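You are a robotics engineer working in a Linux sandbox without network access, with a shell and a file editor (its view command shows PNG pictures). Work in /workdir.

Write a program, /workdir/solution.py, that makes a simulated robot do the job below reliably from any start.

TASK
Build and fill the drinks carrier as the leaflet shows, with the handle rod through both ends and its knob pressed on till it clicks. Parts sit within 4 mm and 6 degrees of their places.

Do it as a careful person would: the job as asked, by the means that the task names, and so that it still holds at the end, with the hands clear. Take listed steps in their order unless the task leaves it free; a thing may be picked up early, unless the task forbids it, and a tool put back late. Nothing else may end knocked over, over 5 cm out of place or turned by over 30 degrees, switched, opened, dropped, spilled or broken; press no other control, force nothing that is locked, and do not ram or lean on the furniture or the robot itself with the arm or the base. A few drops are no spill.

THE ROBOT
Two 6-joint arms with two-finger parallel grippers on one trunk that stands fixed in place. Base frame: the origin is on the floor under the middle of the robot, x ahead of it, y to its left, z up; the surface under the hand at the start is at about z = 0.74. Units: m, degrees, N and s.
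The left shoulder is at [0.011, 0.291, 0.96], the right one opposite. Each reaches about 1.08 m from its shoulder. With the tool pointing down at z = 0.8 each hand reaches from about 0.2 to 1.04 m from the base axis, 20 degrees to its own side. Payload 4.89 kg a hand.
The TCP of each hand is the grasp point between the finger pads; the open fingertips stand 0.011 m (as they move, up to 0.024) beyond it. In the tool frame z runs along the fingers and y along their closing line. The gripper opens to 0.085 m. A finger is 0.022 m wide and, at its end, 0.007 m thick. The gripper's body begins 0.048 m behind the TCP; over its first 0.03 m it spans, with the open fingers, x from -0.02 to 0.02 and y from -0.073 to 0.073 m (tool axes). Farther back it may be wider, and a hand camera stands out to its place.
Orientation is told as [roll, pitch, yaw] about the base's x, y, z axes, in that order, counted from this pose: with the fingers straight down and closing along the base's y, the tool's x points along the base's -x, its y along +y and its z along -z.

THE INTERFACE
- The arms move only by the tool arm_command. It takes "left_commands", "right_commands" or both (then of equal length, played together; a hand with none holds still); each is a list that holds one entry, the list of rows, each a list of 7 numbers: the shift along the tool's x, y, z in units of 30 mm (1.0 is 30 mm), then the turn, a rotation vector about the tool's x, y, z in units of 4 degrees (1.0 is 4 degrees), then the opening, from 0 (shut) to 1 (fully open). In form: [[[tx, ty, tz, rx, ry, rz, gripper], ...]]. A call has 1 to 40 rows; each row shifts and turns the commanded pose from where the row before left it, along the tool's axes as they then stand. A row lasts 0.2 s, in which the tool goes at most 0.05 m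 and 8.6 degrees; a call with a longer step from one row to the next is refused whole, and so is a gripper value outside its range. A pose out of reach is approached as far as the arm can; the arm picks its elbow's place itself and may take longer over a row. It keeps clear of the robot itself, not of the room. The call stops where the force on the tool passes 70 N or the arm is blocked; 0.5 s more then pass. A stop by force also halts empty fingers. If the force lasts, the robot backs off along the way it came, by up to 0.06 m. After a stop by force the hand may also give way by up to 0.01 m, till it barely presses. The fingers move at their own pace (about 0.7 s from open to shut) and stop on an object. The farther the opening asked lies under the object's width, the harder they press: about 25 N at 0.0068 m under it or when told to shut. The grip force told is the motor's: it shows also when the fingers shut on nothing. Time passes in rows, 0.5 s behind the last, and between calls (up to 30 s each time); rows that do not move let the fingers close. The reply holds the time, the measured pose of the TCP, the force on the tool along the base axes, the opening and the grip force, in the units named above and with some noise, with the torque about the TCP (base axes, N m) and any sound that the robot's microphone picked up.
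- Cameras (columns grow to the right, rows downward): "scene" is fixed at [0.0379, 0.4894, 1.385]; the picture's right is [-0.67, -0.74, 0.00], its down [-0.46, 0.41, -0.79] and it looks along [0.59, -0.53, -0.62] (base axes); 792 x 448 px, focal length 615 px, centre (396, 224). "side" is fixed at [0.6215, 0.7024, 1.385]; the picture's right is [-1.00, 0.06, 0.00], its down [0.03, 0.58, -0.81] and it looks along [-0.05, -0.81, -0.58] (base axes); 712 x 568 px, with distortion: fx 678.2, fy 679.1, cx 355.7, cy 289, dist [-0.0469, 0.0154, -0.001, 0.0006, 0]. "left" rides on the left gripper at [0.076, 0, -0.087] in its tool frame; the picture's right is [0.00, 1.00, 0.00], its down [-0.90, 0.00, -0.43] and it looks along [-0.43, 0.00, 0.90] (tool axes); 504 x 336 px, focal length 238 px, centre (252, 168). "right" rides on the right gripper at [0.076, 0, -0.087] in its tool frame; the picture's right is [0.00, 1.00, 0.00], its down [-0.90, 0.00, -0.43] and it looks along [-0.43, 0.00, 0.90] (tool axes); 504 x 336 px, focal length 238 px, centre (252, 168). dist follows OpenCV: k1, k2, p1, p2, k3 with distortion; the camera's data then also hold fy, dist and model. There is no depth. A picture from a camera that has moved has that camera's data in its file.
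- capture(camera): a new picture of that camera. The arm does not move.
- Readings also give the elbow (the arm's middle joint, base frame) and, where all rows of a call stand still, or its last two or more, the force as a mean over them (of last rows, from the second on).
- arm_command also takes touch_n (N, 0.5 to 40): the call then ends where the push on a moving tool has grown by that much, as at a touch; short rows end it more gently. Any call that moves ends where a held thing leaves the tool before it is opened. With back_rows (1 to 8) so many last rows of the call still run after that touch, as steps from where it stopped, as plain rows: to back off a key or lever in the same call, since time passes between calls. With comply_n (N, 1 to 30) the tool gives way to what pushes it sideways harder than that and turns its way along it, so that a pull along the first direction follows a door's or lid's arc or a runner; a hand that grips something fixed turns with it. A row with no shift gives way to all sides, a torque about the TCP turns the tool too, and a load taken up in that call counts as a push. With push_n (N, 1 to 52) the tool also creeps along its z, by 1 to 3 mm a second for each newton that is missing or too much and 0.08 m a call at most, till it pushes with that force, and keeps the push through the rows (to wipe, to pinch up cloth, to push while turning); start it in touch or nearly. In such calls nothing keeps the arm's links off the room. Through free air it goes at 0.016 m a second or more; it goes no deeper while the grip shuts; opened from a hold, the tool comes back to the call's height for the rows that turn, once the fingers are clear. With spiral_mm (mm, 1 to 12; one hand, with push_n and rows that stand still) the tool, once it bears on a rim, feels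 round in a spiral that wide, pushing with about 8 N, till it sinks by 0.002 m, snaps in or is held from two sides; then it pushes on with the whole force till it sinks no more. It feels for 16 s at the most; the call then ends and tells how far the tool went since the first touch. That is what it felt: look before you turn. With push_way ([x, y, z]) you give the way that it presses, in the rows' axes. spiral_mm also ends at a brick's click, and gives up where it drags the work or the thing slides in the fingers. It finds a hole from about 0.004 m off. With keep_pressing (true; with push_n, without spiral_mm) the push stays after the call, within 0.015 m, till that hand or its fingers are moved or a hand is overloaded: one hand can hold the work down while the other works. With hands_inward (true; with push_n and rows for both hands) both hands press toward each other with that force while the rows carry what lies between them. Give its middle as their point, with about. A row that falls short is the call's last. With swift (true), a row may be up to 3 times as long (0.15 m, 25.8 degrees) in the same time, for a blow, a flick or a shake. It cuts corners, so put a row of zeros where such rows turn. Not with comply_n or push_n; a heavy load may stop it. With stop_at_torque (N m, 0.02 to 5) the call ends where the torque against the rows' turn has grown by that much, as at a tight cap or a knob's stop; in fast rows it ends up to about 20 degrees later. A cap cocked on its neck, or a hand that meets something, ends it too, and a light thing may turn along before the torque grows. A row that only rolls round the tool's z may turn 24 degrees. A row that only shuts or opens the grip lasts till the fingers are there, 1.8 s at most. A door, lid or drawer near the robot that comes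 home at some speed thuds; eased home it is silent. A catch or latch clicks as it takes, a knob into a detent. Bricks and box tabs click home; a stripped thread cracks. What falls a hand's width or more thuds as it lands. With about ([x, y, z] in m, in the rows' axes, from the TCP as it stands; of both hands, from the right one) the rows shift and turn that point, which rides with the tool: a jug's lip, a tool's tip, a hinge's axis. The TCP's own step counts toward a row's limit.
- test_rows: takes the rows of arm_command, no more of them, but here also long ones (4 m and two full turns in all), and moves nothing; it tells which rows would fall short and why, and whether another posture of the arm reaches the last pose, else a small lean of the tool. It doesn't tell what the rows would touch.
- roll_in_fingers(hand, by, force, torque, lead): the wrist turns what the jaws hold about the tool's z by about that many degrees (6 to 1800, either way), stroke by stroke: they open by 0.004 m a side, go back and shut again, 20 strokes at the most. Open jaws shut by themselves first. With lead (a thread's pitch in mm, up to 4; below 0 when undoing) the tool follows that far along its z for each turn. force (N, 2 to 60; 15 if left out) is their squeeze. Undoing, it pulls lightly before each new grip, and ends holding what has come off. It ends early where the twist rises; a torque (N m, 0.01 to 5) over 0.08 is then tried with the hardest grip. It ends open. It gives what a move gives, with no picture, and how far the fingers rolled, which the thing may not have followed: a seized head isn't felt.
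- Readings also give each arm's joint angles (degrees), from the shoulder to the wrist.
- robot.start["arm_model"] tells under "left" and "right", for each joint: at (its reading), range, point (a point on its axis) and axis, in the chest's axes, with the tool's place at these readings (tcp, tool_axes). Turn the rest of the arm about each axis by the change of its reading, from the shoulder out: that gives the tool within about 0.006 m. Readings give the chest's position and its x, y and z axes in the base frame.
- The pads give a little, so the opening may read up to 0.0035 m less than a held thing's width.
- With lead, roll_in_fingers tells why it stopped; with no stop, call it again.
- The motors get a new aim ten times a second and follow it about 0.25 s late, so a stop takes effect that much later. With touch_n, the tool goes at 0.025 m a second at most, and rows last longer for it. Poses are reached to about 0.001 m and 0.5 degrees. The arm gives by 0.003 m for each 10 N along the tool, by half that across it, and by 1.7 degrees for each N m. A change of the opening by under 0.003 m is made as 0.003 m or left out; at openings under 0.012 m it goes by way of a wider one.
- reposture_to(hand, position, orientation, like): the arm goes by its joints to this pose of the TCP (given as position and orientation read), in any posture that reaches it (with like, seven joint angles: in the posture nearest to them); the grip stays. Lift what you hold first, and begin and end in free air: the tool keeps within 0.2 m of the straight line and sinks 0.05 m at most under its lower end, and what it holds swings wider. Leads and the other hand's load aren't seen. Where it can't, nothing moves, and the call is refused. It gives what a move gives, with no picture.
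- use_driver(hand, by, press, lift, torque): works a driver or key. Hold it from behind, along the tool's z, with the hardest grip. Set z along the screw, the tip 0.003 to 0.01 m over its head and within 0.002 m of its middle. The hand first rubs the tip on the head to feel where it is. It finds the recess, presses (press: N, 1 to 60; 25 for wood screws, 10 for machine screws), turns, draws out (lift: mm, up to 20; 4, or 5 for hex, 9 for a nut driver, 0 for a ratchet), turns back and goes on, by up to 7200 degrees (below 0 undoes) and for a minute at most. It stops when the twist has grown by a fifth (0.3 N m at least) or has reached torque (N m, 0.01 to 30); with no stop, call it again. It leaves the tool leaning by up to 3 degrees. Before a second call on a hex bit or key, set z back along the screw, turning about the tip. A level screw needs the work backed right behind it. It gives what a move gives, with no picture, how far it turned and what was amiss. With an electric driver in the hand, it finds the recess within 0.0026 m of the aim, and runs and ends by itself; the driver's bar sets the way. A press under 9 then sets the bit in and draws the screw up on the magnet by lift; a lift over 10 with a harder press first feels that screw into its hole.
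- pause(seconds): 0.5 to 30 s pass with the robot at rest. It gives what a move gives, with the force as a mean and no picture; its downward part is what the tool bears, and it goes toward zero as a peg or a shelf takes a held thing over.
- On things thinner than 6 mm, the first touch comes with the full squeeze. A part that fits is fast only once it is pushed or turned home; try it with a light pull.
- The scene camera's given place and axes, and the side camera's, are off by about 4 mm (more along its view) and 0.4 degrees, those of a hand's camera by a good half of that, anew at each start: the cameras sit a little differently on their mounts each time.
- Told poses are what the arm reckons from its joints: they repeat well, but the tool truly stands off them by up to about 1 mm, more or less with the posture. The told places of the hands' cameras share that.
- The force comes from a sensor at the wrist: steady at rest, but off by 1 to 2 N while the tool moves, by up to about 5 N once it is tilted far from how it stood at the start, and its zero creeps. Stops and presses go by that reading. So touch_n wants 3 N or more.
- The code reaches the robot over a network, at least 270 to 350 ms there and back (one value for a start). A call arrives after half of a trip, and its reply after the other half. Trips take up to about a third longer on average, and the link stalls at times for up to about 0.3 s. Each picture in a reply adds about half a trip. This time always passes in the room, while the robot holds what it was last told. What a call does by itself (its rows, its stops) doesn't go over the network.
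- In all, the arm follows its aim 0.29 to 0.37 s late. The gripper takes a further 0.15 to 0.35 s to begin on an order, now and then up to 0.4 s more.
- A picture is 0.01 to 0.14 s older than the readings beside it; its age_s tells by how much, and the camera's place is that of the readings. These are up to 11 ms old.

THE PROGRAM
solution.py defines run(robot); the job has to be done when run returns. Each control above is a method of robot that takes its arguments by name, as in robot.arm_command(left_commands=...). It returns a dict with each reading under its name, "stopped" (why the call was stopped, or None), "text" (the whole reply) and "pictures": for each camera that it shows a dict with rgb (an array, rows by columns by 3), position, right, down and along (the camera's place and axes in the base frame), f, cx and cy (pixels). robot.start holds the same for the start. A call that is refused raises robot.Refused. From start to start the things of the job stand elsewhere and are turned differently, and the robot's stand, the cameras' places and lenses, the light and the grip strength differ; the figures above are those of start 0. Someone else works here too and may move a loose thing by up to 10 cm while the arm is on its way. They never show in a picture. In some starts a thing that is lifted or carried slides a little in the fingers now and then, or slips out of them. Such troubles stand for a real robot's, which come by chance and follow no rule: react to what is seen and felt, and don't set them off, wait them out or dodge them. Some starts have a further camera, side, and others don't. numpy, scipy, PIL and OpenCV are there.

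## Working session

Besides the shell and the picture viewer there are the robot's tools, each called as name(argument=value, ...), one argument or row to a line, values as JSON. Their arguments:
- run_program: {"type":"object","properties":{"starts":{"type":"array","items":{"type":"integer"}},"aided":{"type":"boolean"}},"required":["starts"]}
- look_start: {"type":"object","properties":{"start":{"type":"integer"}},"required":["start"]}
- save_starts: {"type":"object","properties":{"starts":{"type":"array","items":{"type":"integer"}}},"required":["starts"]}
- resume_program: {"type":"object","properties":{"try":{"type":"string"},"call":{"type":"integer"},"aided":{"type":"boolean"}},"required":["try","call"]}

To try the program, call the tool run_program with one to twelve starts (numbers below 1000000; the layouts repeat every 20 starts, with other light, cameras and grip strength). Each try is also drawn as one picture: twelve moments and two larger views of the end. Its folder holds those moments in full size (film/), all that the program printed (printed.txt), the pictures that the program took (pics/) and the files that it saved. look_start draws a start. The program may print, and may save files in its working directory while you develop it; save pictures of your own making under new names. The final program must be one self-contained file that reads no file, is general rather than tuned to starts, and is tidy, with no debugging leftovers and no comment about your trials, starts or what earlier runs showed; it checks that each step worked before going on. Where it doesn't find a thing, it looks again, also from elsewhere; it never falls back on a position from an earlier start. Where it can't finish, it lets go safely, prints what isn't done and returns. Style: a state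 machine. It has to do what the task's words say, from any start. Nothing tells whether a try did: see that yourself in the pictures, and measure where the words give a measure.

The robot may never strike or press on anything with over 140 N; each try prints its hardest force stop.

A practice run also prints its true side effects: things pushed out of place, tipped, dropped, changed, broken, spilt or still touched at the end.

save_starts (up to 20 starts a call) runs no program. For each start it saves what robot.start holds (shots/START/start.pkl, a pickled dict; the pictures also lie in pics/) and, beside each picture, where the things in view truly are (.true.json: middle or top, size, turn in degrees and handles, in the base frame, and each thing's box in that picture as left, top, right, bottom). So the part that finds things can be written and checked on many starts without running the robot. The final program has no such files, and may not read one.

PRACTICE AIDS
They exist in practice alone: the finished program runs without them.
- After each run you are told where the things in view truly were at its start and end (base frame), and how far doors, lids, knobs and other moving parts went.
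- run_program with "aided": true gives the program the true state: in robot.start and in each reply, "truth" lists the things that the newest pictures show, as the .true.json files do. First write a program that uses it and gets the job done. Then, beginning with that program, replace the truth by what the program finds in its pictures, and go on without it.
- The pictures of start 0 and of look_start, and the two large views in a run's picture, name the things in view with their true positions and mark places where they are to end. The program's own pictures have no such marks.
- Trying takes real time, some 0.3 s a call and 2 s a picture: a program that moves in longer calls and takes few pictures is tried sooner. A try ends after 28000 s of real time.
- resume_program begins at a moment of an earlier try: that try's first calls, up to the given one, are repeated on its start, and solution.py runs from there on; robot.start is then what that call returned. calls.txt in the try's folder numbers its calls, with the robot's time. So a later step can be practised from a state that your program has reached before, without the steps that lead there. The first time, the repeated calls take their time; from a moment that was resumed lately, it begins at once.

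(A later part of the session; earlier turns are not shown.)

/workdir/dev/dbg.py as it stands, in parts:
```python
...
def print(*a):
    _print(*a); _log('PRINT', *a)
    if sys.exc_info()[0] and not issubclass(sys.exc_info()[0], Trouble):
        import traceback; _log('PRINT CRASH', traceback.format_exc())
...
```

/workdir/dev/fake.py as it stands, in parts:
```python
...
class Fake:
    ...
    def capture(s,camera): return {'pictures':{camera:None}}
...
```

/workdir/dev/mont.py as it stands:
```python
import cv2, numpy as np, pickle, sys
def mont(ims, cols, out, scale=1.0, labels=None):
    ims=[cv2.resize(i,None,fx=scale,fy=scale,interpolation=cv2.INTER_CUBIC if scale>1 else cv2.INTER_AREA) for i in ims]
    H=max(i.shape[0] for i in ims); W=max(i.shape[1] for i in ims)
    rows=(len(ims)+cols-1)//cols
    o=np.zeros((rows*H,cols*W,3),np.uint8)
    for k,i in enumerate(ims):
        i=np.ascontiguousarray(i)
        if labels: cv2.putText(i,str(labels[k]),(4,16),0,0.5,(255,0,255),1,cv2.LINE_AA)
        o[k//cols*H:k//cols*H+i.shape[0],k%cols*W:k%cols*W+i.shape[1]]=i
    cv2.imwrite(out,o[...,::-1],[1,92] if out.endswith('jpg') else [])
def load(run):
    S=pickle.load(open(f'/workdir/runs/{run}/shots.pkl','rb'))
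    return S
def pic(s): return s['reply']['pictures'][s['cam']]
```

```bash
cd /workdir/dev; grep -A60 "FETCH end knob" ../runs/032_start242/log.txt | cut -c1-200; cat ../tmp/seeks.txt; sed -n 425,472p ../runs/031_start242/calls.txt | awk '{printf "%s:%s%s ",$1,$2,substr($4,1,1)}'
```

```text
[376 870s] FETCH end knob  cpu 156
[376 870s]   plan right grasp [-18.8   0.   -7.8] [-13.9  -1.6   0.   96.6] room 2.5
[379 879s]   fit#92 end knob v[92] 0.77/65 moved [ 0.1  0.5 -0. ] [ 0.   0.  -1.4] err [ 0.5  0.4 -0. ] tilt 90.0/90
[379 879s] GRASP end knob  cpu 160
[379 879s]   plan right grasp [-18.8   0.   -7.8] [-13.9  -1.3   0.   95.2] room 2.5
[382 891s]   fit#93 end knob v[93, 92] 0.78/124 moved [-0.3  0.   0.1] [-0.  -0.  -0.3] err [0.2 0.4 0.1] tilt 90.0/90
[385 898s]   feel right off [0.8 0.5 0. ] [-0.   0.   0.4] 
[387 903s]       truth end knob [0.266, -0.271, 0.81] yaw -1.0 tilt 89
[387 903s] CARRY end knob right cpu 163
[389 912s]       truth end knob [0.37, -0.156, 0.889] yaw -23.0 tilt 89
[389 912s] ALIGN end knob 0 cpu 163
[393 919s]   fit#94 carrier v[94, 95] 0.82/523 moved [-0.5  0.7 -0.1] [ 0.  -0.   0.1] err [0.2 0.  0.5] tilt 0.0/0
[393 919s]   fit#95 end knob v[94, 95] 0.87/87 moved [-1.6  0.1  0.6] [-0.   1.8 -0. ] err [ 0.6 -0.1  0.6] tilt 91.8/89
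[393 919s]   look [ 0.1 -0.2 -0.3] [ 0.2  1.8 -0.1] joint [-0.2  0.   0. ] [-0. -0.  0.]
[394 922s]       truth end knob [0.37, -0.156, 0.889] yaw -13.0 tilt 91
[397 926s]       truth end knob [0.377, -0.136, 0.889] yaw -11.0 tilt 91
[397 926s]   feel right off [ 0.4 -0.5 -0.3] [ 0.3 -0.2 -0.2] 
[397 926s] ALIGN end knob 1 cpu 165
[400 931s]       truth end knob [0.375, -0.136, 0.889] yaw -13.0 tilt 91
[400 931s] BACK_ROD end knob  cpu 165
[406 950s]   feel left off [ 0.3 -0.2 -0.4] [-0.3  0.  -0.1] 
[406 950s] PRESS end knob  cpu 166
[407 952s]       truth end knob [0.377, -0.131, 0.889] yaw -13.0 tilt 91
[407 952s]   feel right off [ 0.7  0.8 -0.3] [ 0.2  0.2 -0.3] 
[410 957s]       truth end knob [0.378, -0.129, 0.889] yaw -15.0 tilt 90
[412 960s]       truth handle rod [0.406, -0.038, 0.889] yaw -17.0 tilt 90
[415 965s]       truth short divider [0.404, -0.041, 0.778] yaw -17.0 tilt 0
[415 965s]       truth long divider [0.405, -0.041, 0.778] yaw -107.0 tilt 0
[415 965s]       truth zobo bottle [0.384, 0.006, 0.809] yaw -28.0 tilt 0
[415 965s]   move left {} F [4.7, 16.4, 1.4] gap 0.0 heard: snap
[418 970s] RELEASE end knob  cpu 166
[420 974s] VERIFY end knob  cpu 166
[425 983s]   fit#96 carrier v[96, 97] 0.79/616 moved [ 0.5  1.  -0. ] [-0.   0.  -0.4] err [0.8 0.1 0.5] tilt 0.0/0
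[425 983s]   fit#97 end knob v[96, 97] 0.76/122 moved [-0.1 -0.  -0.1] [ 0.1 -0.  -0. ] err [0.3 0.2 0.5] tilt 89.9/90
[425 983s]   measure end knob 0.3
[425 983s] FINISH end knob  cpu 169
[427 994s] PRINT The carrier is built and filled.
0 022_start127 53 kunu bottle was 0.79 2 now ['0.79/666 e2']
1 022_start128 91 end knob was 0.66 2 now ['0.66/606 e2']
2 022_start133 3 short divider was 0.73 1 now ['0.73/983 e1', '0.88/168 e291']
3 022_start133 22 long divider was 0.76 2 now ['0.76/1006 e2']
4 022_start133 85 handle rod was 0.80 1 now ['0.80/1200 e1']
5 022_start133 111 end knob was 0.86 0 now ['0.86/616 e0']
6 022_start133 116 end knob was 0.83 1 now ['0.83/608 e1']
7 022_start133 119 end knob was 0.83 1 now ['0.83/609 e1']
8 022_start133 122 end knob was 0.83 1 now ['0.83/602 e1']
9 022_start133 125 end knob was 0.82 1 now ['0.82/596 e1']
10 022_start133 128 end knob was 0.79 1 now ['0.78/585 e1']
11 022_start133 131 end knob was 0.80 1 now ['0.80/583 e1']
12 022_start133 134 end knob was 0.81 1 now ['0.81/572 e1']
13 022_start134 13 long divider was 0.77 1 now ['0.77/1268 e1']
14 022_start134 16 long divider was 0.78 1 now ['0.78/1285 e1']
15 022_start134 80 handle rod was 0.85 0 now ['0.85/856 e1']
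16 022_start137 5 short divider was 0.81 3 now ['0.83/958 e2']
17 022_start137 20 long divider was 0.72 2 now ['0.73/1352 e2']
18 022_start137 89 handle rod was 0.59 1 now ['0.59/960 e1']
19 023_start104 3 short divider was 0.81 2 now ['0.81/927 e2']
20 023_start104 21 long divider was 0.75 1 now ['0.75/808 e1']
21 023_start104 95 end knob was 0.71 1 now ['0.77/521 e1']
22 023_start111 31 zobo bottle was 0.80 1 now ['0.80/751 e1']
23 023_start111 89 end knob was 0.71 1 now ['0.72/531 e1']
24 023_start127 71 handle rod was 0.70 1 now ['0.70/1106 e1']
25 023_start134 2 short divider was 0.80 2 now ['0.79/1053 e2']
26 023_start134 18 long divider was 0.79 2 now ['0.79/1271 e2']
27 023_start134 22 long divider was 0.79 2 now ['0.79/1291 e2']
28 023_start134 25 long divider was 0.78 2 now ['0.78/1269 e2']
29 023_start134 28 long divider was 0.79 2 now ['0.79/1285 e1']
30 023_start134 31 long divider was 0.79 2 now ['0.79/1266 e2']
31 023_start134 34 long divider was 0.79 2 now ['0.79/1271 e2']
32 023_start134 37 long divider was 0.79 1 now ['0.79/1258 e1']
33 023_start134 40 long divider was 0.79 2 now ['0.79/1272 e2']
34 023_start134 43 long divider was 0.80 2 now ['0.80/1286 e2']
35 023_start137 4 short divider was 0.72 1 now ['0.70/1262 e1']
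36 023_start137 23 long divider was 0.80 2 now ['0.80/1318 e2']
37 023_start137 76 kunu bottle was 0.76 2 now ['0.76/906 e2']
38 023_start137 98 handle rod was 0.64 1 now ['0.64/954 e1']
39 023_start137 127 end knob was 0.70 1 now ['0.70/503 e2']
40 029_start100 3 short divider was 0.62 4 now ['0.62/1118 e4', '0.75/147 e275', '0.60/282 e265']
41 029_start100 36 zobo bottle was 0.67 2 now ['0.67/873 e2']
42 029_start100 83 handle rod was 0.54 1029 now ['0.53/696 e1033']
43 029_start100 87 handle rod was 0.51 1229 now []
44 029_start103 3 short divider was 0.79 2 now ['0.77/1129 e3', '0.61/626 e269']
45 029_start103 36 long divider was 0.88 1 now ['0.88/1272 e1']
46 029_start103 56 zobo bottle was 0.76 2 now ['0.76/881 e2']
47 029_start103 93 kunu bottle was 0.79 2 now ['0.78/1015 e2']
48 029_start103 133 end knob was 0.59 758 now ['0.60/539 e756']
49 029_start103 135 end knob was 0.53 759 now ['0.54/508 e759']
50 029_start103 139 end knob was 0.56 762 now ['0.49/472 e764']
51 029_start103 141 end knob was 0.55 613 now []
52 029_start109 12 long divider was 0.81 3 now ['0.81/1079 e3']
53 029_start109 95 end knob was 0.79 4 now ['0.79/430 e4']
54 029_start110 23 long divider was 0.77 0 now ['0.77/1146 e1', '0.52/613 e43']
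55 029_start110 35 zobo bottle was 0.71 3 now ['0.71/898 e3']
56 029_start110 39 zobo bottle was 0.70 1 now ['0.70/989 e1']
57 029_start110 93 handle rod was 0.65 1 now ['0.65/1136 e1']
58 029_start110 117 end knob was 0.63 931 now ['0.57/600 e917']
59 029_start110 119 end knob was 0.66 885 now ['0.49/468 e912']
60 029_start110 124 end knob was 0.53 918 now ['0.51/566 e917']
61 029_start110 126 end knob was 0.68 883 now []
62 029_start115 3 short divider was 0.83 1 now ['0.83/1307 e1']
63 029_start115 8 short divider was 0.88 1 now ['0.88/1234 e1']
64 029_start115 26 long divider was 0.85 2 now ['0.84/988 e3']
65 029_start118 2 short divider was 0.73 1 now ['0.69/854 e4']
66 029_start118 16 long divider was 0.86 2 now ['0.85/1058 e2']
67 029_start118 88 end knob was 0.92 1 now ['0.92/693 e1']
425:953.8a 426:955.2a 427:958.6a 428:960.8a 429:963.0a 430:968.0a 431:972.6a 432:973.0c 433:974.1t 434:978.7a 435:979.0c 436:981.5a 437:982.8a 438:984.2a 439:986.4a 440:987.7a 441:989.1a 442:990.4a 443:992.5a 444:1001.2a 445:1002.6a 446:1003.9a 447:1005.3a 448:1010.2a 449:1012.7a 450:1014.2a 451:1015.8a 452:1017.4a 453:1018.9a 454:1020.5a 455:1022.0a 456:1023.6a 457:1025.2a 458:1026.7a 459:1028.3a 460:1030.0a 461:1031.5a 462:1033.1a 463:1034.5a 464:1035.8a 465:1038.1a 466:1039.7a 467:1041.7a 468:1043.9a 469:1044.2c 470:1045.3t 471:1049.5a 472:1049.8c 
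```

```bash
cd /workdir; cat > solution.py <<'E'
import cv2
def run(robot):
    print(robot.start['text'])
    for cam in ('left', 'right', 'scene', 'side'):
        try:
            r = robot.capture(camera=cam)
        except Exception as e:
            print(cam, e); continue
        for t in r.get('truth') or []:
            if t['name'] in ('end knob', 'handle rod', 'drinks carrier'): print(cam, t)
E
```

```text
(no output)
```

resume_program(
  try="031_start242",
  call=462,
  aided=true,
)

```text
start 242: the program ran to its end; ended at 1035 s after 4 calls; force stops 0; side effects: tote frame is still touched; tote handle is still touched; tote knob is still touched; picture: runs/033_start242/film.png
truly, at the start (base frame, m): drinks carrier middle [0.405, -0.042, 0.824], turned -107.0 degrees; short divider middle [0.48, -0.285, 0.779], turned -86.0 degrees; long divider middle [0.483, 0.223, 0.779], turned -87.0 degrees; zobo bottle middle [0.337, 0.274, 0.81], turned 60.0 degrees; zobo bottle middle [0.4, 0.169, 0.81], turned 49.0 degrees; kunu bottle middle [0.336, -0.256, 0.81], turned -171.0 degrees; kunu bottle middle [0.347, -0.372, 0.81], turned -154.0 degrees; handle rod middle [0.272, 0.212, 0.771], turned 3.0 degrees; end knob middle [0.267, -0.271, 0.771], turned 4.0 degrees; carrier leaflet middle [0.689, 0.182, 0.873], turned -85.0 degrees; handle board middle [0.373, 0.217, 0.754], turned -87.0 degrees; knob board middle [0.371, -0.293, 0.753], turned -86.0 degrees
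truly, at the end (base frame, m): drinks carrier middle [0.406, -0.038, 0.824], turned -107.0 degrees; short divider middle [0.406, -0.039, 0.778], turned -17.0 degrees; long divider middle [0.406, -0.038, 0.778], turned -107.0 degrees; zobo bottle middle [0.428, -0.084, 0.809], turned -44.0 degrees; zobo bottle middle [0.384, 0.008, 0.809], turned -28.0 degrees; kunu bottle middle [0.363, -0.063, 0.809], turned -100.0 degrees; kunu bottle middle [0.451, -0.013, 0.809], turned -50.0 degrees; handle rod middle [0.407, -0.036, 0.889], turned -17.0 degrees; end knob middle [0.379, -0.127, 0.889], turned -26.0 degrees; handle board middle [0.373, 0.217, 0.754], turned -87.0 degrees; knob board middle [0.37, -0.294, 0.753], turned -86.0 degrees; carrier leaflet middle [0.689, 0.182, 0.873], turned -85.0 degrees
rce: 34.0
left_joint angles: [28.6, 12.0, 0.0, 114.6, 126.6, 90.8, -78.2]
left_elbow: [0.1339, 0.372, 1.3761]
right_position: [0.3808, -0.123, 0.9084]
right_orientation: [0.3, 15.9, 73.4]
right_ft_force: [-11.2, -35.5, 8.2]
right_mean force: [-11.27, -35.24, 8.61]
right_wrist_torque: [-0.25, 0.05, 0.02]
right_finger_gap: 0.0275
right_gripper_force: 43.9
right_joint angles: [30.9, 7.4, 0.0, 116.6, 112.0, 100.5, -41.4]
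right_elbow: [0.1042, -0.386, 1.3807]
left joints allow a turn about the tool's z of: [90.0, -250.0]
right joints allow a turn about the tool's z of: [210.0, -130.0]
chest position: [-0.0002, -0.0001, 0.96]
chest axes: [[1.0, 0.0, 0.0002], [0.0, 1.0, 0.0001], [-0.0002, -0.0001, 1.0]]
left {'name': 'drinks carrier', 'centre': [0.406, -0.038, 0.824], 'size': [0.158, 0.146, 0.169], 'yaw': -107.0, 'tilt': 0, 'foot_top_z': [0.74, 0.909]}
left {'name': 'handle rod', 'centre': [0.407, -0.036, 0.889], 'size': [0.028, 0.028, 0.19], 'yaw': -17.0, 'tilt': 90, 'foot_top_z': [0.875, 0.904]}
left {'name': 'end knob', 'centre': [0.379, -0.127, 0.889], 'size': [0.028, 0.028, 0.022], 'yaw': -26.0, 'tilt': 89, 'foot_top_z': [0.872, 0.905]}
right {'name': 'drinks carrier', 'centre': [0.406, -0.038, 0.824], 'size': [0.158, 0.146, 0.169], 'yaw': -107.0, 'tilt': 0, 'foot_top_z': [0.74, 0.909]}
right {'name': 'handle rod', 'centre': [0.407, -0.036, 0.889], 'size': [0.028, 0.028, 0.19], 'yaw': -17.0, 'tilt': 90, 'foot_top_z': [0.875, 0.904]}
right {'name': 'end knob', 'centre': [0.379, -0.127, 0.889], 'size': [0.028, 0.028, 0.022], 'yaw': -26.0, 'tilt': 89, 'foot_top_z': [0.873, 0.905]}
scene {'name': 'drinks carrier', 'centre': [0.406, -0.038, 0.824], 'size': [0.158, 0.146, 0.169], 'yaw': -107.0, 'tilt': 0, 'foot_top_z': [0.74, 0.909]}
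scene {'name': 'handle rod', 'centre': [0.407, -0.036, 0.889], 'size': [0.028, 0.028, 0.19], 'yaw': -17.0, 'tilt': 90, 'foot_top_z': [0.875, 0.904]}
scene {'name': 'end knob', 'centre': [0.379, -0.127, 0.889], 'size': [0.028, 0.028, 0.022], 'yaw': -26.0, 'tilt': 89, 'foot_top_z': [0.873, 0.905]}
side {'name': 'drinks carrier', 'centre': [0.406, -0.038, 0.824], 'size': [0.158, 0.146, 0.169], 'yaw': -107.0, 'tilt': 0, 'foot_top_z': [0.74, 0.909]}
side {'name': 'handle rod', 'centre': [0.407, -0.036, 0.889], 'size': [0.028, 0.028, 0.19], 'yaw': -17.0, 'tilt': 90, 'foot_top_z': [0.875, 0.904]}
side {'name': 'end knob', 'centre': [0.379, -0.127, 0.889], 'size': [0.028, 0.028, 0.022], 'yaw': -26.0, 'tilt': 89, 'foot_top_z': [0.873, 0.905]}
```

```bash
cd /workdir/dev; head -12 ../runs/033_start242/printed.txt | cut -c1-200; ls ../runs/033_start242/pics; python - <<'E'
from mont import *
import glob
fs=sorted(glob.glob('/workdir/runs/033_start242/pics/*.png'))[-4:]
ims=[(255*(cv2.imread(f)[...,::-1]/255.)**.65).astype(np.uint8) for f in fs]
mont(ims,2,'/workdir/tmp/a.jpg',1.2,[f.split('/')[-1][:-4] for f in fs])
E
grep -h -A3 "ALIGN end knob 0" ../runs/0[123]*/log.txt | grep "fit#.*end knob" | sed 's/.*moved//' | cut -c1-40 | tr '\n' ';'; echo; grep -h "heard: snap" ../runs/0[123]*/log.txt | sed 's/.*F \[//; s/\].*//' | awk -F, '{printf "%.0f ", sqrt($1*$1+$2*$2)}'
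```

```text
time: 1033.1
left_position: [0.4387, 0.0644, 0.9004]
left_orientation: [0.2, 0.8, -106.9]
left_ft_force: [9.2, 30.3, 1.3]
left_mean force: [9.36, 30.37, 1.51]
left_wrist_torque: [0.17, -0.03, -0.03]
left_finger_gap: 0.0
left_gripper_force: 34.0
left_joint angles: [28.6, 12.0, 0.0, 114.6, 126.6, 90.8, -78.2]
left_elbow: [0.1339, 0.372, 1.3761]
right_position: [0.3808, -0.123, 0.9084]
right_orientation: [0.3, 15.9, 73.4]
518_left.json
518_left.png
519_right.json
519_right.png
520_scene.json
520_scene.png
521_side.json
521_side.png
 [-0.2 -0.3  0.4] [ 0.   1.6 -0.1] err [; [0.5 0.2 0.4] [-0.   1.6  0.1] err [ 0.; [-2.1 -0.2  0.2] [ 0.1 -0.5 -0. ] err [; [-1.5 -0.  -1.4] [-0.  -1.1 -0. ] err [; [-1.2  0.1 -0.6] [ 0.  -0.6  0. ] err [; [-3.5 -0.1  0.9] [ 0.1 -3.8 -0. ] err [; [0.5 0.3 1.6] [-0.   0.8  0.1] err [0.9; [-0.3 -0.3 -0.4] [ 0.   0.7 -0.1] err [; [ 0.1 -0.1  0. ] [0.  0.6 0. ] err [-0.; [ 0.6 -0.3 -0.9] [ 0.  -1.8  0. ] err [; [ 0.2  0.1 -0.9] [-0.   1.4  0. ] err [; [ 0.8 -0.2 -1.8] [ 0.  -2.3  0. ] err [; [ 0.2 -0.2 -1.2] [0.  0.5 0. ] err [ 0.; [-0.2 -0.1 -0.5] [0.  1.3 0. ] err [ 0.; [ 0.1 -0.   0.7] [ 0.   4.7 -0. ] err [; [-0.7 -0.   0.3] [0.  2.6 0. ] err [-0.; [ 1.1  0.2 -1.4] [-0.  -0.3  0. ] err [; [ 0.2 -0.  -0.6] [ 0.  -0.1 -0. ] err [; [-0.2  0.   0.7] [-0.   0.9  0. ] err [; [ 0.2  0.1 -1.4] [-0.   0.6 -0. ] err [; [1.6 0.2 1.1] [-0.  -9.9 -0. ] err [-0.; [ 0.3  0.1 -2.7] [-0.1 12.1 -0. ] err [; [-0.8  0.1 -0.1] [-0.   3.6 -0. ] err [; [-0.3  0.2  0.2] [-0.   1.6 -0. ] err [; [1.6 0.  0.8] [ 0.  -4.5  0. ] err [-0.; [ 0.9  0.1 -2.1] [-0.  -1.3 -0. ] err [; [ 0.  -0.1 -0.4] [0.  0.7 0. ] err [ 0.; [ 0.  -0.1  0. ] [0.  1.4 0. ] err [ 0.; [ 0.2  0.1 -0.5] [-0.   2.5 -0. ] err [; [-0.3  0.   0.1] [-0.   1.8 -0. ] err [; [ 1.1 -0.1 -0.2] [ 0.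  -0.5 -0. ] err [; [-1.4  0.  -0.6] [-0.   1.8 -0. ] err [; [ 1.9 -0.2 -1.2] [ 0.  -1.4  0. ] err [; [0.4 0.1 0.1] [-0.  2. -0.] err [ 0.2 -; [-0.7 -0.1  0.8] [0.  2.2 0. ] err [-0.; [-0.1  0.1  0.1] [-0.   1.1 -0. ] err [; [-0.2  0.1  1.3] [-0.   1.3 -0. ] err [; [-0.6  0.1 -0.3] [-0.   0.9 -0. ] err [; [-1.6  0.1  0.6] [-0.   1.8 -0. ] err [;
14 15 17 16 15 17 17 16 18 18 19 13 15 17 15 16 15 17 16 16 15 19 15 17 14 18 15 15 19 15 18 16 16 17 17 
```

View /workdir/tmp/a.jpg

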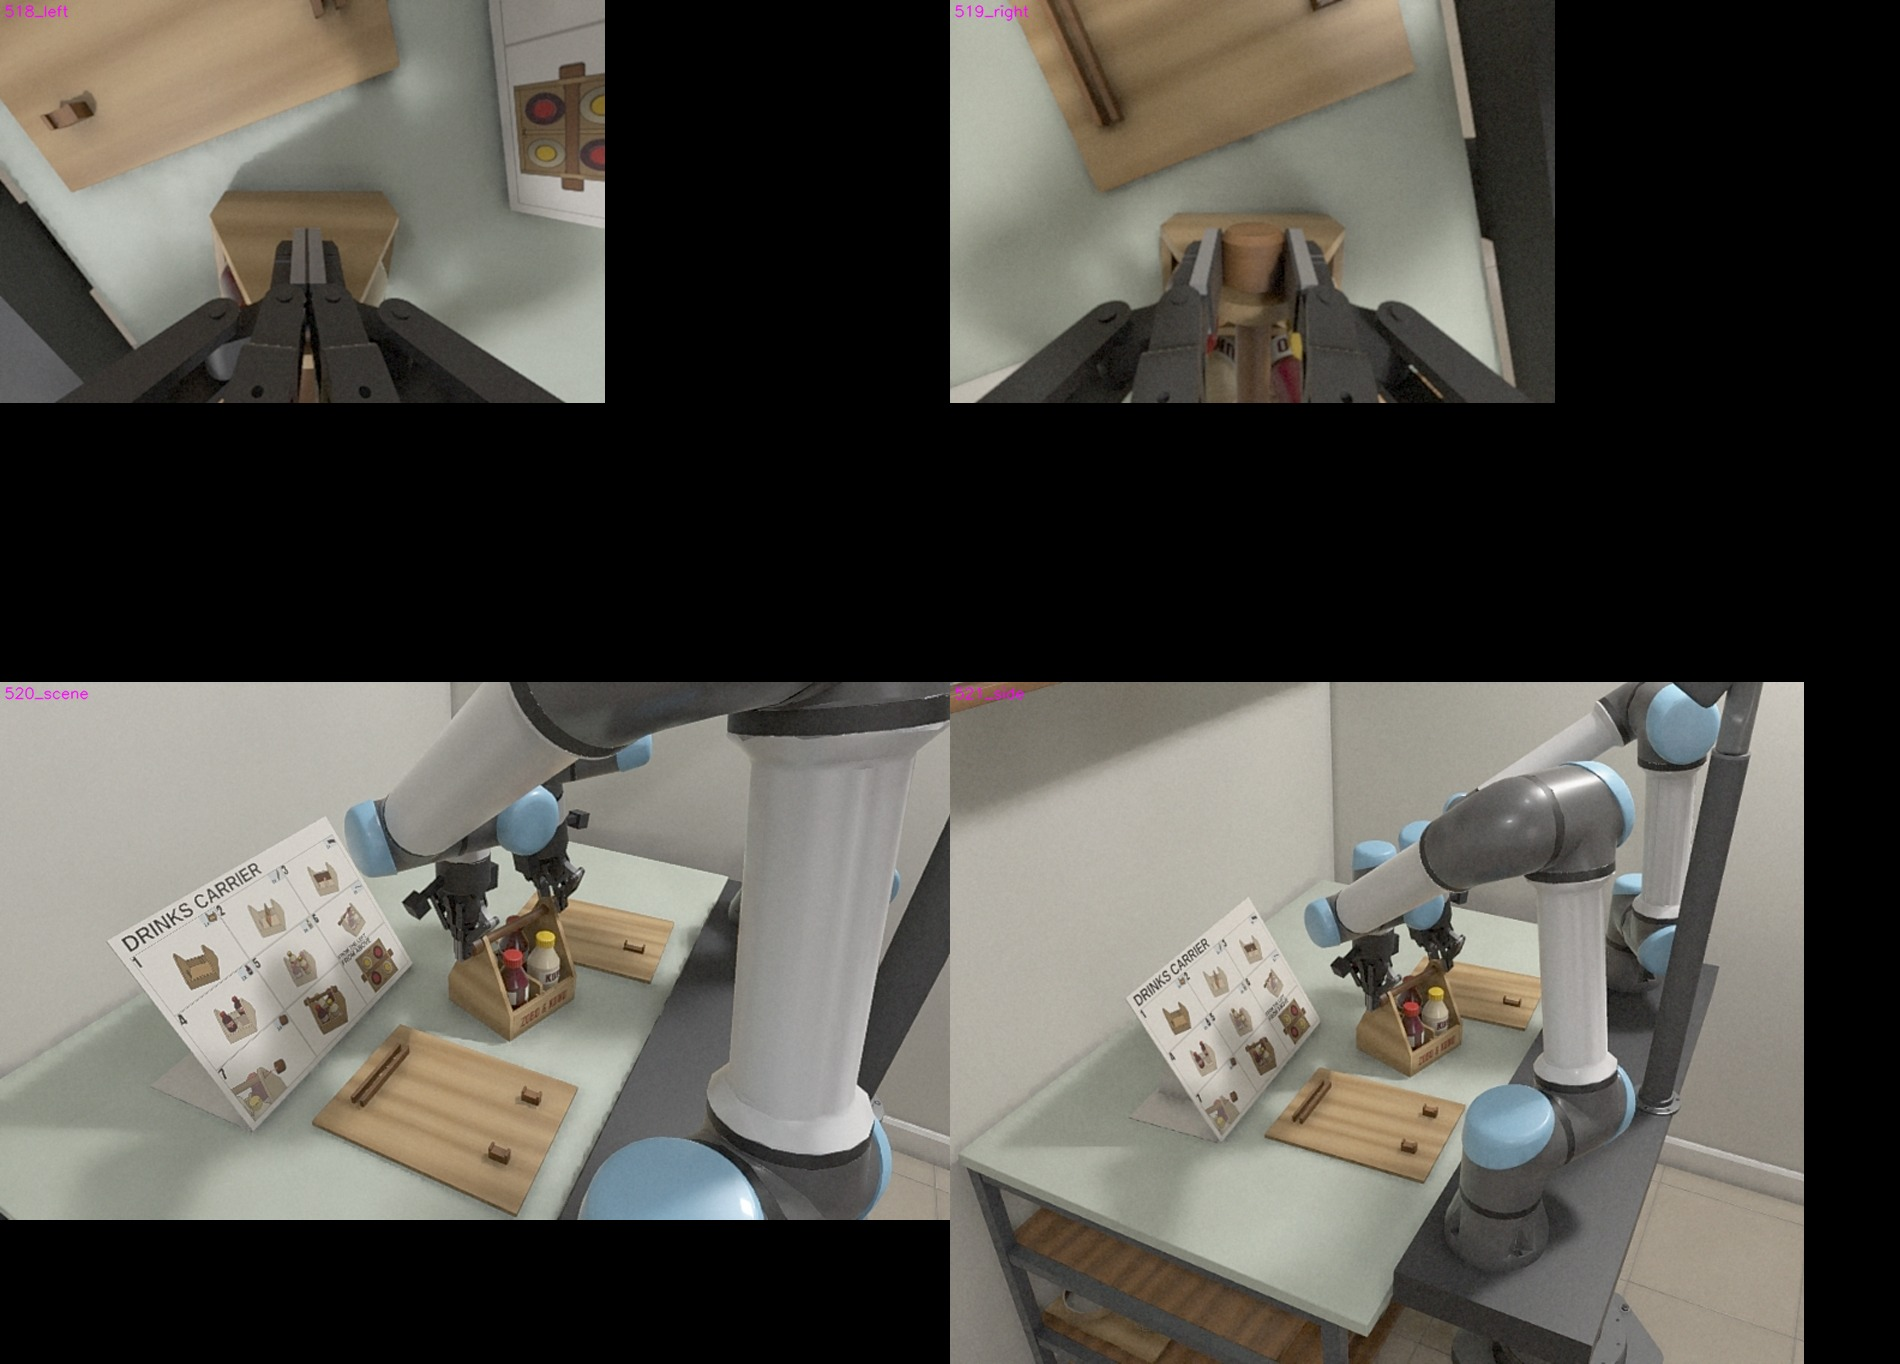

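```bash
cd /workdir/dev; ls; grep -n "0.0125" p*.py; grep -n "def knob" -A60 p6_job.py | head -150
```

```text
base.py
build.sh
cal.py
cal_carrier.py
cal_lathe.py
cal_parts.py
cal_parts2.py
clean.py
dbg.py
dd.py
drops.py
ed.py
ends.py
ev.sh
f20.sh
fake.py
hard.py
inject.sh
leaf.py
lib0.py
mont.py
off.py
old_p6.py
p1_geom.py
p2_models.py
p3_vision.py
p4_arm.py
p5_cell.py
p6_job.py
p6b_find.py
p7_states.py
par.sh
resume.py
show.py
st.py
stats.py
t.py
t_103.py
t_115.py
t_229.py
t_240.py
t_242.py
t_bot.py
t_bot2.py
t_cal.py
t_cands.py
t_case.py
t_cover.py
t_drag.py
t_drop.py
t_faces.py
t_flip.py
t_flip2.py
t_moved.py
t_plan.py
t_rescue.py
t_route.py
t_seeks.py
t_survey.py
t_tint.py
t_tint2.py
t_wall2.py
t_walls.py
t_wb.py
t_x.py
t_y.py
tmpmod.py
v2
p6_job.py:89:             for above in (0.006, 0.0125) for yaw in (0, 180) for pitch in (0, -18, 18)]
p6_job.py:99:    holds = [Grip(across(-0.0125, 0, yaw, pitch) @ pose(-(0.019 + 0.00003 * abs(pitch)) * Z),
98:def knob():
99-    holds = [Grip(across(-0.0125, 0, yaw, pitch) @ pose(-(0.019 + 0.00003 * abs(pitch)) * Z),
100-                  *ENDS, 0.002 * yaw + 0.03 * abs(pitch)) for yaw in (0, 180) for pitch in (0, -14, 14, -26, 26)]
101-    middle = pose(-KNOB / 2 * Z)
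102-    rescues = [Grip(middle @ spin(X, end) @ tool_pose((0, 0, 0), 0, pitch) @ pose(-(0.018 + 0.00006 * abs(pitch)) * Z),
103-                    *ENDS, 0.01 * abs(pitch)) for end in (0, 180) for pitch in (0, -20, 20, -35, 35)]
104-    rescues += [Grip(middle @ across(0, 0.019, yaw), KNOB, 0.036, 0) for yaw in (-90, 90)]
105-    return Part("end knob", knob_shape(), "dark wood", rolls(15), [np.eye(3), turn(X, 180), turn(Y, 90)],
106-                holds, rescues, [], Z, [Stop(PEG + 0.015, 0, 0.002), Stop(0.006, 0, None)])
107-
108-
109-# ---------------------------------------------------------------- planning
110-
111-Pick = collections.namedtuple("Pick", "arm grip")
112-
113-
114-class Planner(Workcell):
115-    """Knows the things of the job, and chooses arms, grips and seats for the parts."""
116-
117-    def __init__(self, robot):
118-        self.carrier = Body("carrier", carrier_shape())
119-        self.leaflet = Body("leaflet", leaflet_shape(), "print")
120-        self.handle_board = Body("handle board", board_shape((-0.055, 0.05), 0.009, 0.028))
121-        self.knob_board = Body("knob board", board_shape((0.03,), 0.015, 0.025))
122-        self.plinth = plinth_shape()
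123-        self.short = divider("short divider", "wood", 0.064, 1, 90,
124-                             [(0, 0.02, 0), (0, 0.035, 0), (0.025, 0.03, 0), (-0.025, 0.03, 0), (0.025, 0.035, 20)],
125-                             [Stop(0.185, 0, 0.008), Stop(0.055, 0, 0.0015)])
126-        self.long = divider("long divider", "dark wood", 0.07, -1, 0,
127-                            [(0.036, 0.035, 20), (0.042, 0.035, 12), (0.041, 0.035, 26), (0.027, 0.035, 0)],
128-                            [Stop(0.185, 20, 0.008), Stop(0.074, 20, 0.0025), Stop(0.07, 0, None)])
129-        drinks = ("zobo bottle", "red", 1), ("kunu bottle", "yellow", -1)
130-        self.bottles = [bottle(*drink) for drink in drinks for _ in range(2)]
131-        self.rod, self.knob = rod(), knob()
132-        self.parts = [self.short, self.long, *self.bottles, self.rod, self.knob]
133-        self.furniture = [self.handle_board, self.knob_board, self.carrier, self.leaflet]
134-        trunk = Body("trunk", trunk_shape())
135-        trunk.pose = np.eye(4)
136-        super().__init__(robot, [trunk, self.carrier, self.leaflet, self.handle_board, self.knob_board, *self.parts])
137-
138-    def free_seats(self, part):
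139-        if part is self.knob:
140-            return [shifted(self.rod.seat, -SAG * Z) @ KNOB_ON_ROD]
141-        taken = [p.seat[:3, 3] for p in self.parts if p.seat is not None and p.name == part.name]
142-        return [s for s in part.seats if all(np.linalg.norm(s[:3, 3] - t) > 0.02 for t in taken)]
143-
144-    def entered(self, part):
145-        """The free seat that a part is already on its way into, or None."""
146-        for seat in self.free_seats(part):
147-            within = inverse(self.carrier.pose @ seat) @ part.pose
148-            alike = min(part.turns, key=lambda t: apart(t, within)[1])
149-            aside = (apply(within, part.shape.landmarks) - apply(alike, part.shape.landmarks))[:, :2]
150-            depth = part.stops[0].back + within[:3, 3] @ part.way
151-            if apart(alike, within)[1] < 20 and np.linalg.norm(aside, axis=1).min() < 0.012 and depth > 0.017:
152-                return seat @ alike
153-        return None
154-
155-    def awkwardness(self, arm, tool):
156-        lean = np.degrees(np.arccos(np.clip(-tool[2, 2], -1, 1)))
157-        twisted = abs(arm.posture(tool)[1]) if lean < 64 else 180
158-        if twisted > 165:
```

```bash
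cd /workdir/dev; grep -n "^KNOB\|^PEG\|^SAG\|^ENDS\|KNOB_ON_ROD =" p*.py; grep -n "def knob_shape" -A14 p2_models.py; grep -n "def across" -A10 p*.py; grep -n "def rod_shape" -A14 p2_models.py; sed -n 1,97p p6_job.py
```

```text
p6_job.py:8:KNOB_ON_ROD = pose(SHAFT * Z, turn(X, 180))
p6_job.py:9:SAG = 0.0007
p6_job.py:10:ENDS = 2 * KNOB_RADIUS, 0.042
96:def knob_shape():
97-    """z points out of the bore; the origin is in its mouth."""
98-    s = Shape(0.002)
99-    s.lathe([(-KNOB, 0.0108), (0.003 - KNOB, 0.0138), (0, 0.0138)])
100-    s.circle(0, 0.0054)
101-    s.marks = ring(0.007, -KNOB / 2, 6)
102-    return s
103-
104-
105-def leaflet_shape():
106-    """A sheet with nine drawings leans back on a prop, toward +x, from its lower edge on the y axis."""
107-    s = Shape(0.012)
108-    at = lambda y, up: np.array([0.5 * up, y, 0.866 * up])
109-    sheet = [at(-0.21, 0), at(0.21, 0), at(0.21, 0.306), at(-0.21, 0.306)]
110-    s.solid(sheet + [at(0, 0.153) + 0.02 * X])
p6_job.py:55:def across(along, above, yaw, pitch=0):
p6_job.py-56-    """A tool pose that meets a part's z axis from the side."""
p6_job.py-57-    return spin(Y, -90) @ tool_pose((along, 0, above), yaw, pitch)
p6_job.py-58-
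p6_job.py-59-
p6_job.py-60-def divider(name, colour, half, slot_side, yaw, holds, stops):
p6_job.py-61-    """holds: the tool's offset along the plate, its height and its pitch, the best first."""
p6_job.py-62-    faces = DIVIDER_THICKNESS, 0.016
p6_job.py-63-    holds = [Grip(tool_pose((-offset, 0, height), 0, pitch), *faces, 0.15 * i)
p6_job.py-64-             for i, (offset, height, pitch) in enumerate(holds)]
p6_job.py-65-    rescues = [Grip(spin(X, 90 + roll) @ tool_pose((x, 0, height + 0.00012 * abs(pitch)), yaw, pitch),
86:def rod_shape():
87-    """z runs from the head's inner face to the peg."""
88-    s = Shape(0.003)
89-    s.lathe([(-HEAD, 0.0108), (0.003 - HEAD, 0.0138), (0, 0.0138)])
90-    s.lathe([(0, 0.008), (SHAFT - 0.0025, 0.008), (SHAFT, 0.0063)])
91-    s.lathe([(SHAFT, 0.005), (SHAFT + PEG - 0.003, 0.005), (SHAFT + PEG, 0.0032)])
92-    s.marks = np.linspace((0, 0, -0.012), (0, 0, SHAFT), 10)
93-    return s
94-
95-
96-def knob_shape():
97-    """z points out of the bore; the origin is in its mouth."""
98-    s = Shape(0.002)
99-    s.lathe([(-KNOB, 0.0108), (0.003 - KNOB, 0.0138), (0, 0.0138)])
100-    s.circle(0, 0.0054)


# ---------------------------------------------------------------- the parts, their grips and their places

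Grip = collections.namedtuple("Grip", "tool width opening cost slanted", defaults=[False])
Stop = collections.namedtuple("Stop", "back yaw within")
SEATED = Stop(0, 0, None)
KNOB_ON_ROD = pose(SHAFT * Z, turn(X, 180))
SAG = 0.0007
ENDS = 2 * KNOB_RADIUS, 0.042
QUARTERS = 0, 90, 180, 270


class Part(Body):
    """A thing to be built in.

    turns: the poses in which it looks the same. rests: the orientations in which it can lie. holds: the grips that
    can seat it; rescues: further grips, for when it has fallen. seats: its possible poses in the carrier. stops: its
    way in, told as distances back from the seat along `way`; where a stop has a `within`, the part is looked at
    till it is that near to its aim. blur: a look that differs less from what was expected is averaged with it.
    """

    def __init__(self, name, shape, colour, turns, rests, holds, rescues, seats, way, stops, blur=0):
        super().__init__(name, shape, colour)
        self.turns, self.rests, self.holds, self.rescues = turns, rests, holds, rescues
        self.seats, self.way, self.stops, self.blur = seats, way, stops, blur
        self.seat, self.error = None, 0
        self.searches = self.picks = self.reseats = 0
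        self.places, self.missed = [], []

    def before(self, seat, stop):
        return seat @ pose(-stop.back * self.way, turn(Z, stop.yaw))

    def laid(self, spot, axes):
        """Its pose when it lies on a spot, tipped from these axes into the nearest of its rests."""
        up = axes @ max((rest[2] for rest in self.rests), key=lambda up: up @ axes[2])
        axes = Rotation.align_vectors([Z], [up])[0].as_matrix() @ axes
        middle = axes @ self.shape.bounds.mean(0)
        return pose(spot - np.append(middle[:2], (self.shape.vertices @ axes[2]).min()), axes)

    def lose(self):
        super().lose()
        self.seat, self.spread = None, LOOSE


def backed(tool, grip, by):
    """The tool on its way to or from a grip: along the fingers if the grip is slanted, else steeply upward."""
    return tool @ pose(-by * Z) if grip.slanted else withdrawn(tool, by)


def rolls(step):
    return [spin(Z, angle) for angle in range(0, 360, step)]


def across(along, above, yaw, pitch=0):
    """A tool pose that meets a part's z axis from the side."""
    return spin(Y, -90) @ tool_pose((along, 0, above), yaw, pitch)


def divider(name, colour, half, slot_side, yaw, holds, stops):
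    """holds: the tool's offset along the plate, its height and its pitch, the best first."""
    faces = DIVIDER_THICKNESS, 0.016
    holds = [Grip(tool_pose((-offset, 0, height), 0, pitch), *faces, 0.15 * i)
             for i, (offset, height, pitch) in enumerate(holds)]
    rescues = [Grip(spin(X, 90 + roll) @ tool_pose((x, 0, height + 0.00012 * abs(pitch)), yaw, pitch),
                    width, 0.069, 0.02 * abs(pitch) + 0.1 * abs(roll))
               for roll, height, width in ((0, 0.0167, DIVIDER_HEIGHT), (-22, 0.007, 0.0585), (22, 0.007, 0.0585))
               for x in np.outer((-1, 1), (0.02, 0.035, 0.05, half - 0.005)).flat
               for yaw in (0, 180) for pitch in (0, -20, 20, -40, 40)]
    edges = (0, 0.032, (-0.045, 0.045)), (180, 0.032, (-0.04, 0.04)), (90, half, (0,)), (-90, half, (0,))
    rescues += [Grip(spin(Y, side) @ tool_pose((x, 0, top), yaw, pitch), *faces, 0)
                for side, top, xs in edges for x in xs for yaw in (0, 180) for pitch in (-40, 0, 40)]
    return Part(name, divider_shape(half, slot_side), colour, rolls(180), [np.eye(3), turn(X, 90), turn(X, -90)],
                holds, rescues, [upright(0, 0, FLOOR + DIVIDER_HEIGHT / 2, yaw)], -Z, stops)


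def bottle(name, colour, diagonal):
    holds = [Grip(tool_pose((0, 0, BOTTLE_HEIGHT - 0.008), 0, pitch) @ pose(-0.0095 * Z),
                  2 * CAP_RADIUS, 0.046, 0.06 * abs(pitch)) for pitch in (0, -22, 22)]
    rescues = [Grip(across(along, above, yaw, pitch), 2 * BOTTLE_RADIUS, 0.066, 0.01 * abs(pitch) + 20 * above)
               for along in (0.025, 0.05) for above in (0.002, 0.012) for yaw in (0, 180) for pitch in (0, -25, 25)]
    return Part(name, bottle_shape(), colour, rolls(30), [np.eye(3), turn(Y, 90)], holds, rescues,
                [pose(k * CELL * [1, diagonal, 0] + FLOOR * Z) for k in (-1, 1)], -Z,
                [Stop(0.185, 0, 0.008), Stop(0.08, 0, 0.004), Stop(0.012, 0, 0.003)], blur=0.003)


def rod():
    holds = [Grip(across(-0.014, above, yaw, pitch), *ENDS, 0.001 * yaw + 30 * above + 0.005 * abs(pitch))
             for above in (0.006, 0.0125) for yaw in (0, 180) for pitch in (0, -18, 18)]
    rescues = [Grip(across(along, 0.0175, yaw, pitch), 0.016, 0.03, 0.01 * abs(pitch))
               for along in (0.045, 0.08, 0.12) for yaw in (0, 180) for pitch in (0, -25, 25)]
    seats = [lying(-k * HALF_LENGTH, 0, HOLE_HEIGHT, 90 - 90 * k) for k in (-1, 1)]
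    stops = [Stop(SHAFT + PEG + 0.02, 0, 0.005), Stop(SHAFT + 0.004, 0, 0.0015),
             Stop(0.05, 0, 0.002), Stop(0.014, 0, 0.0015)]
    return Part("handle rod", rod_shape(), "dark wood", rolls(15), [turn(Y, 90)], holds, rescues, seats, Z, stops)
```

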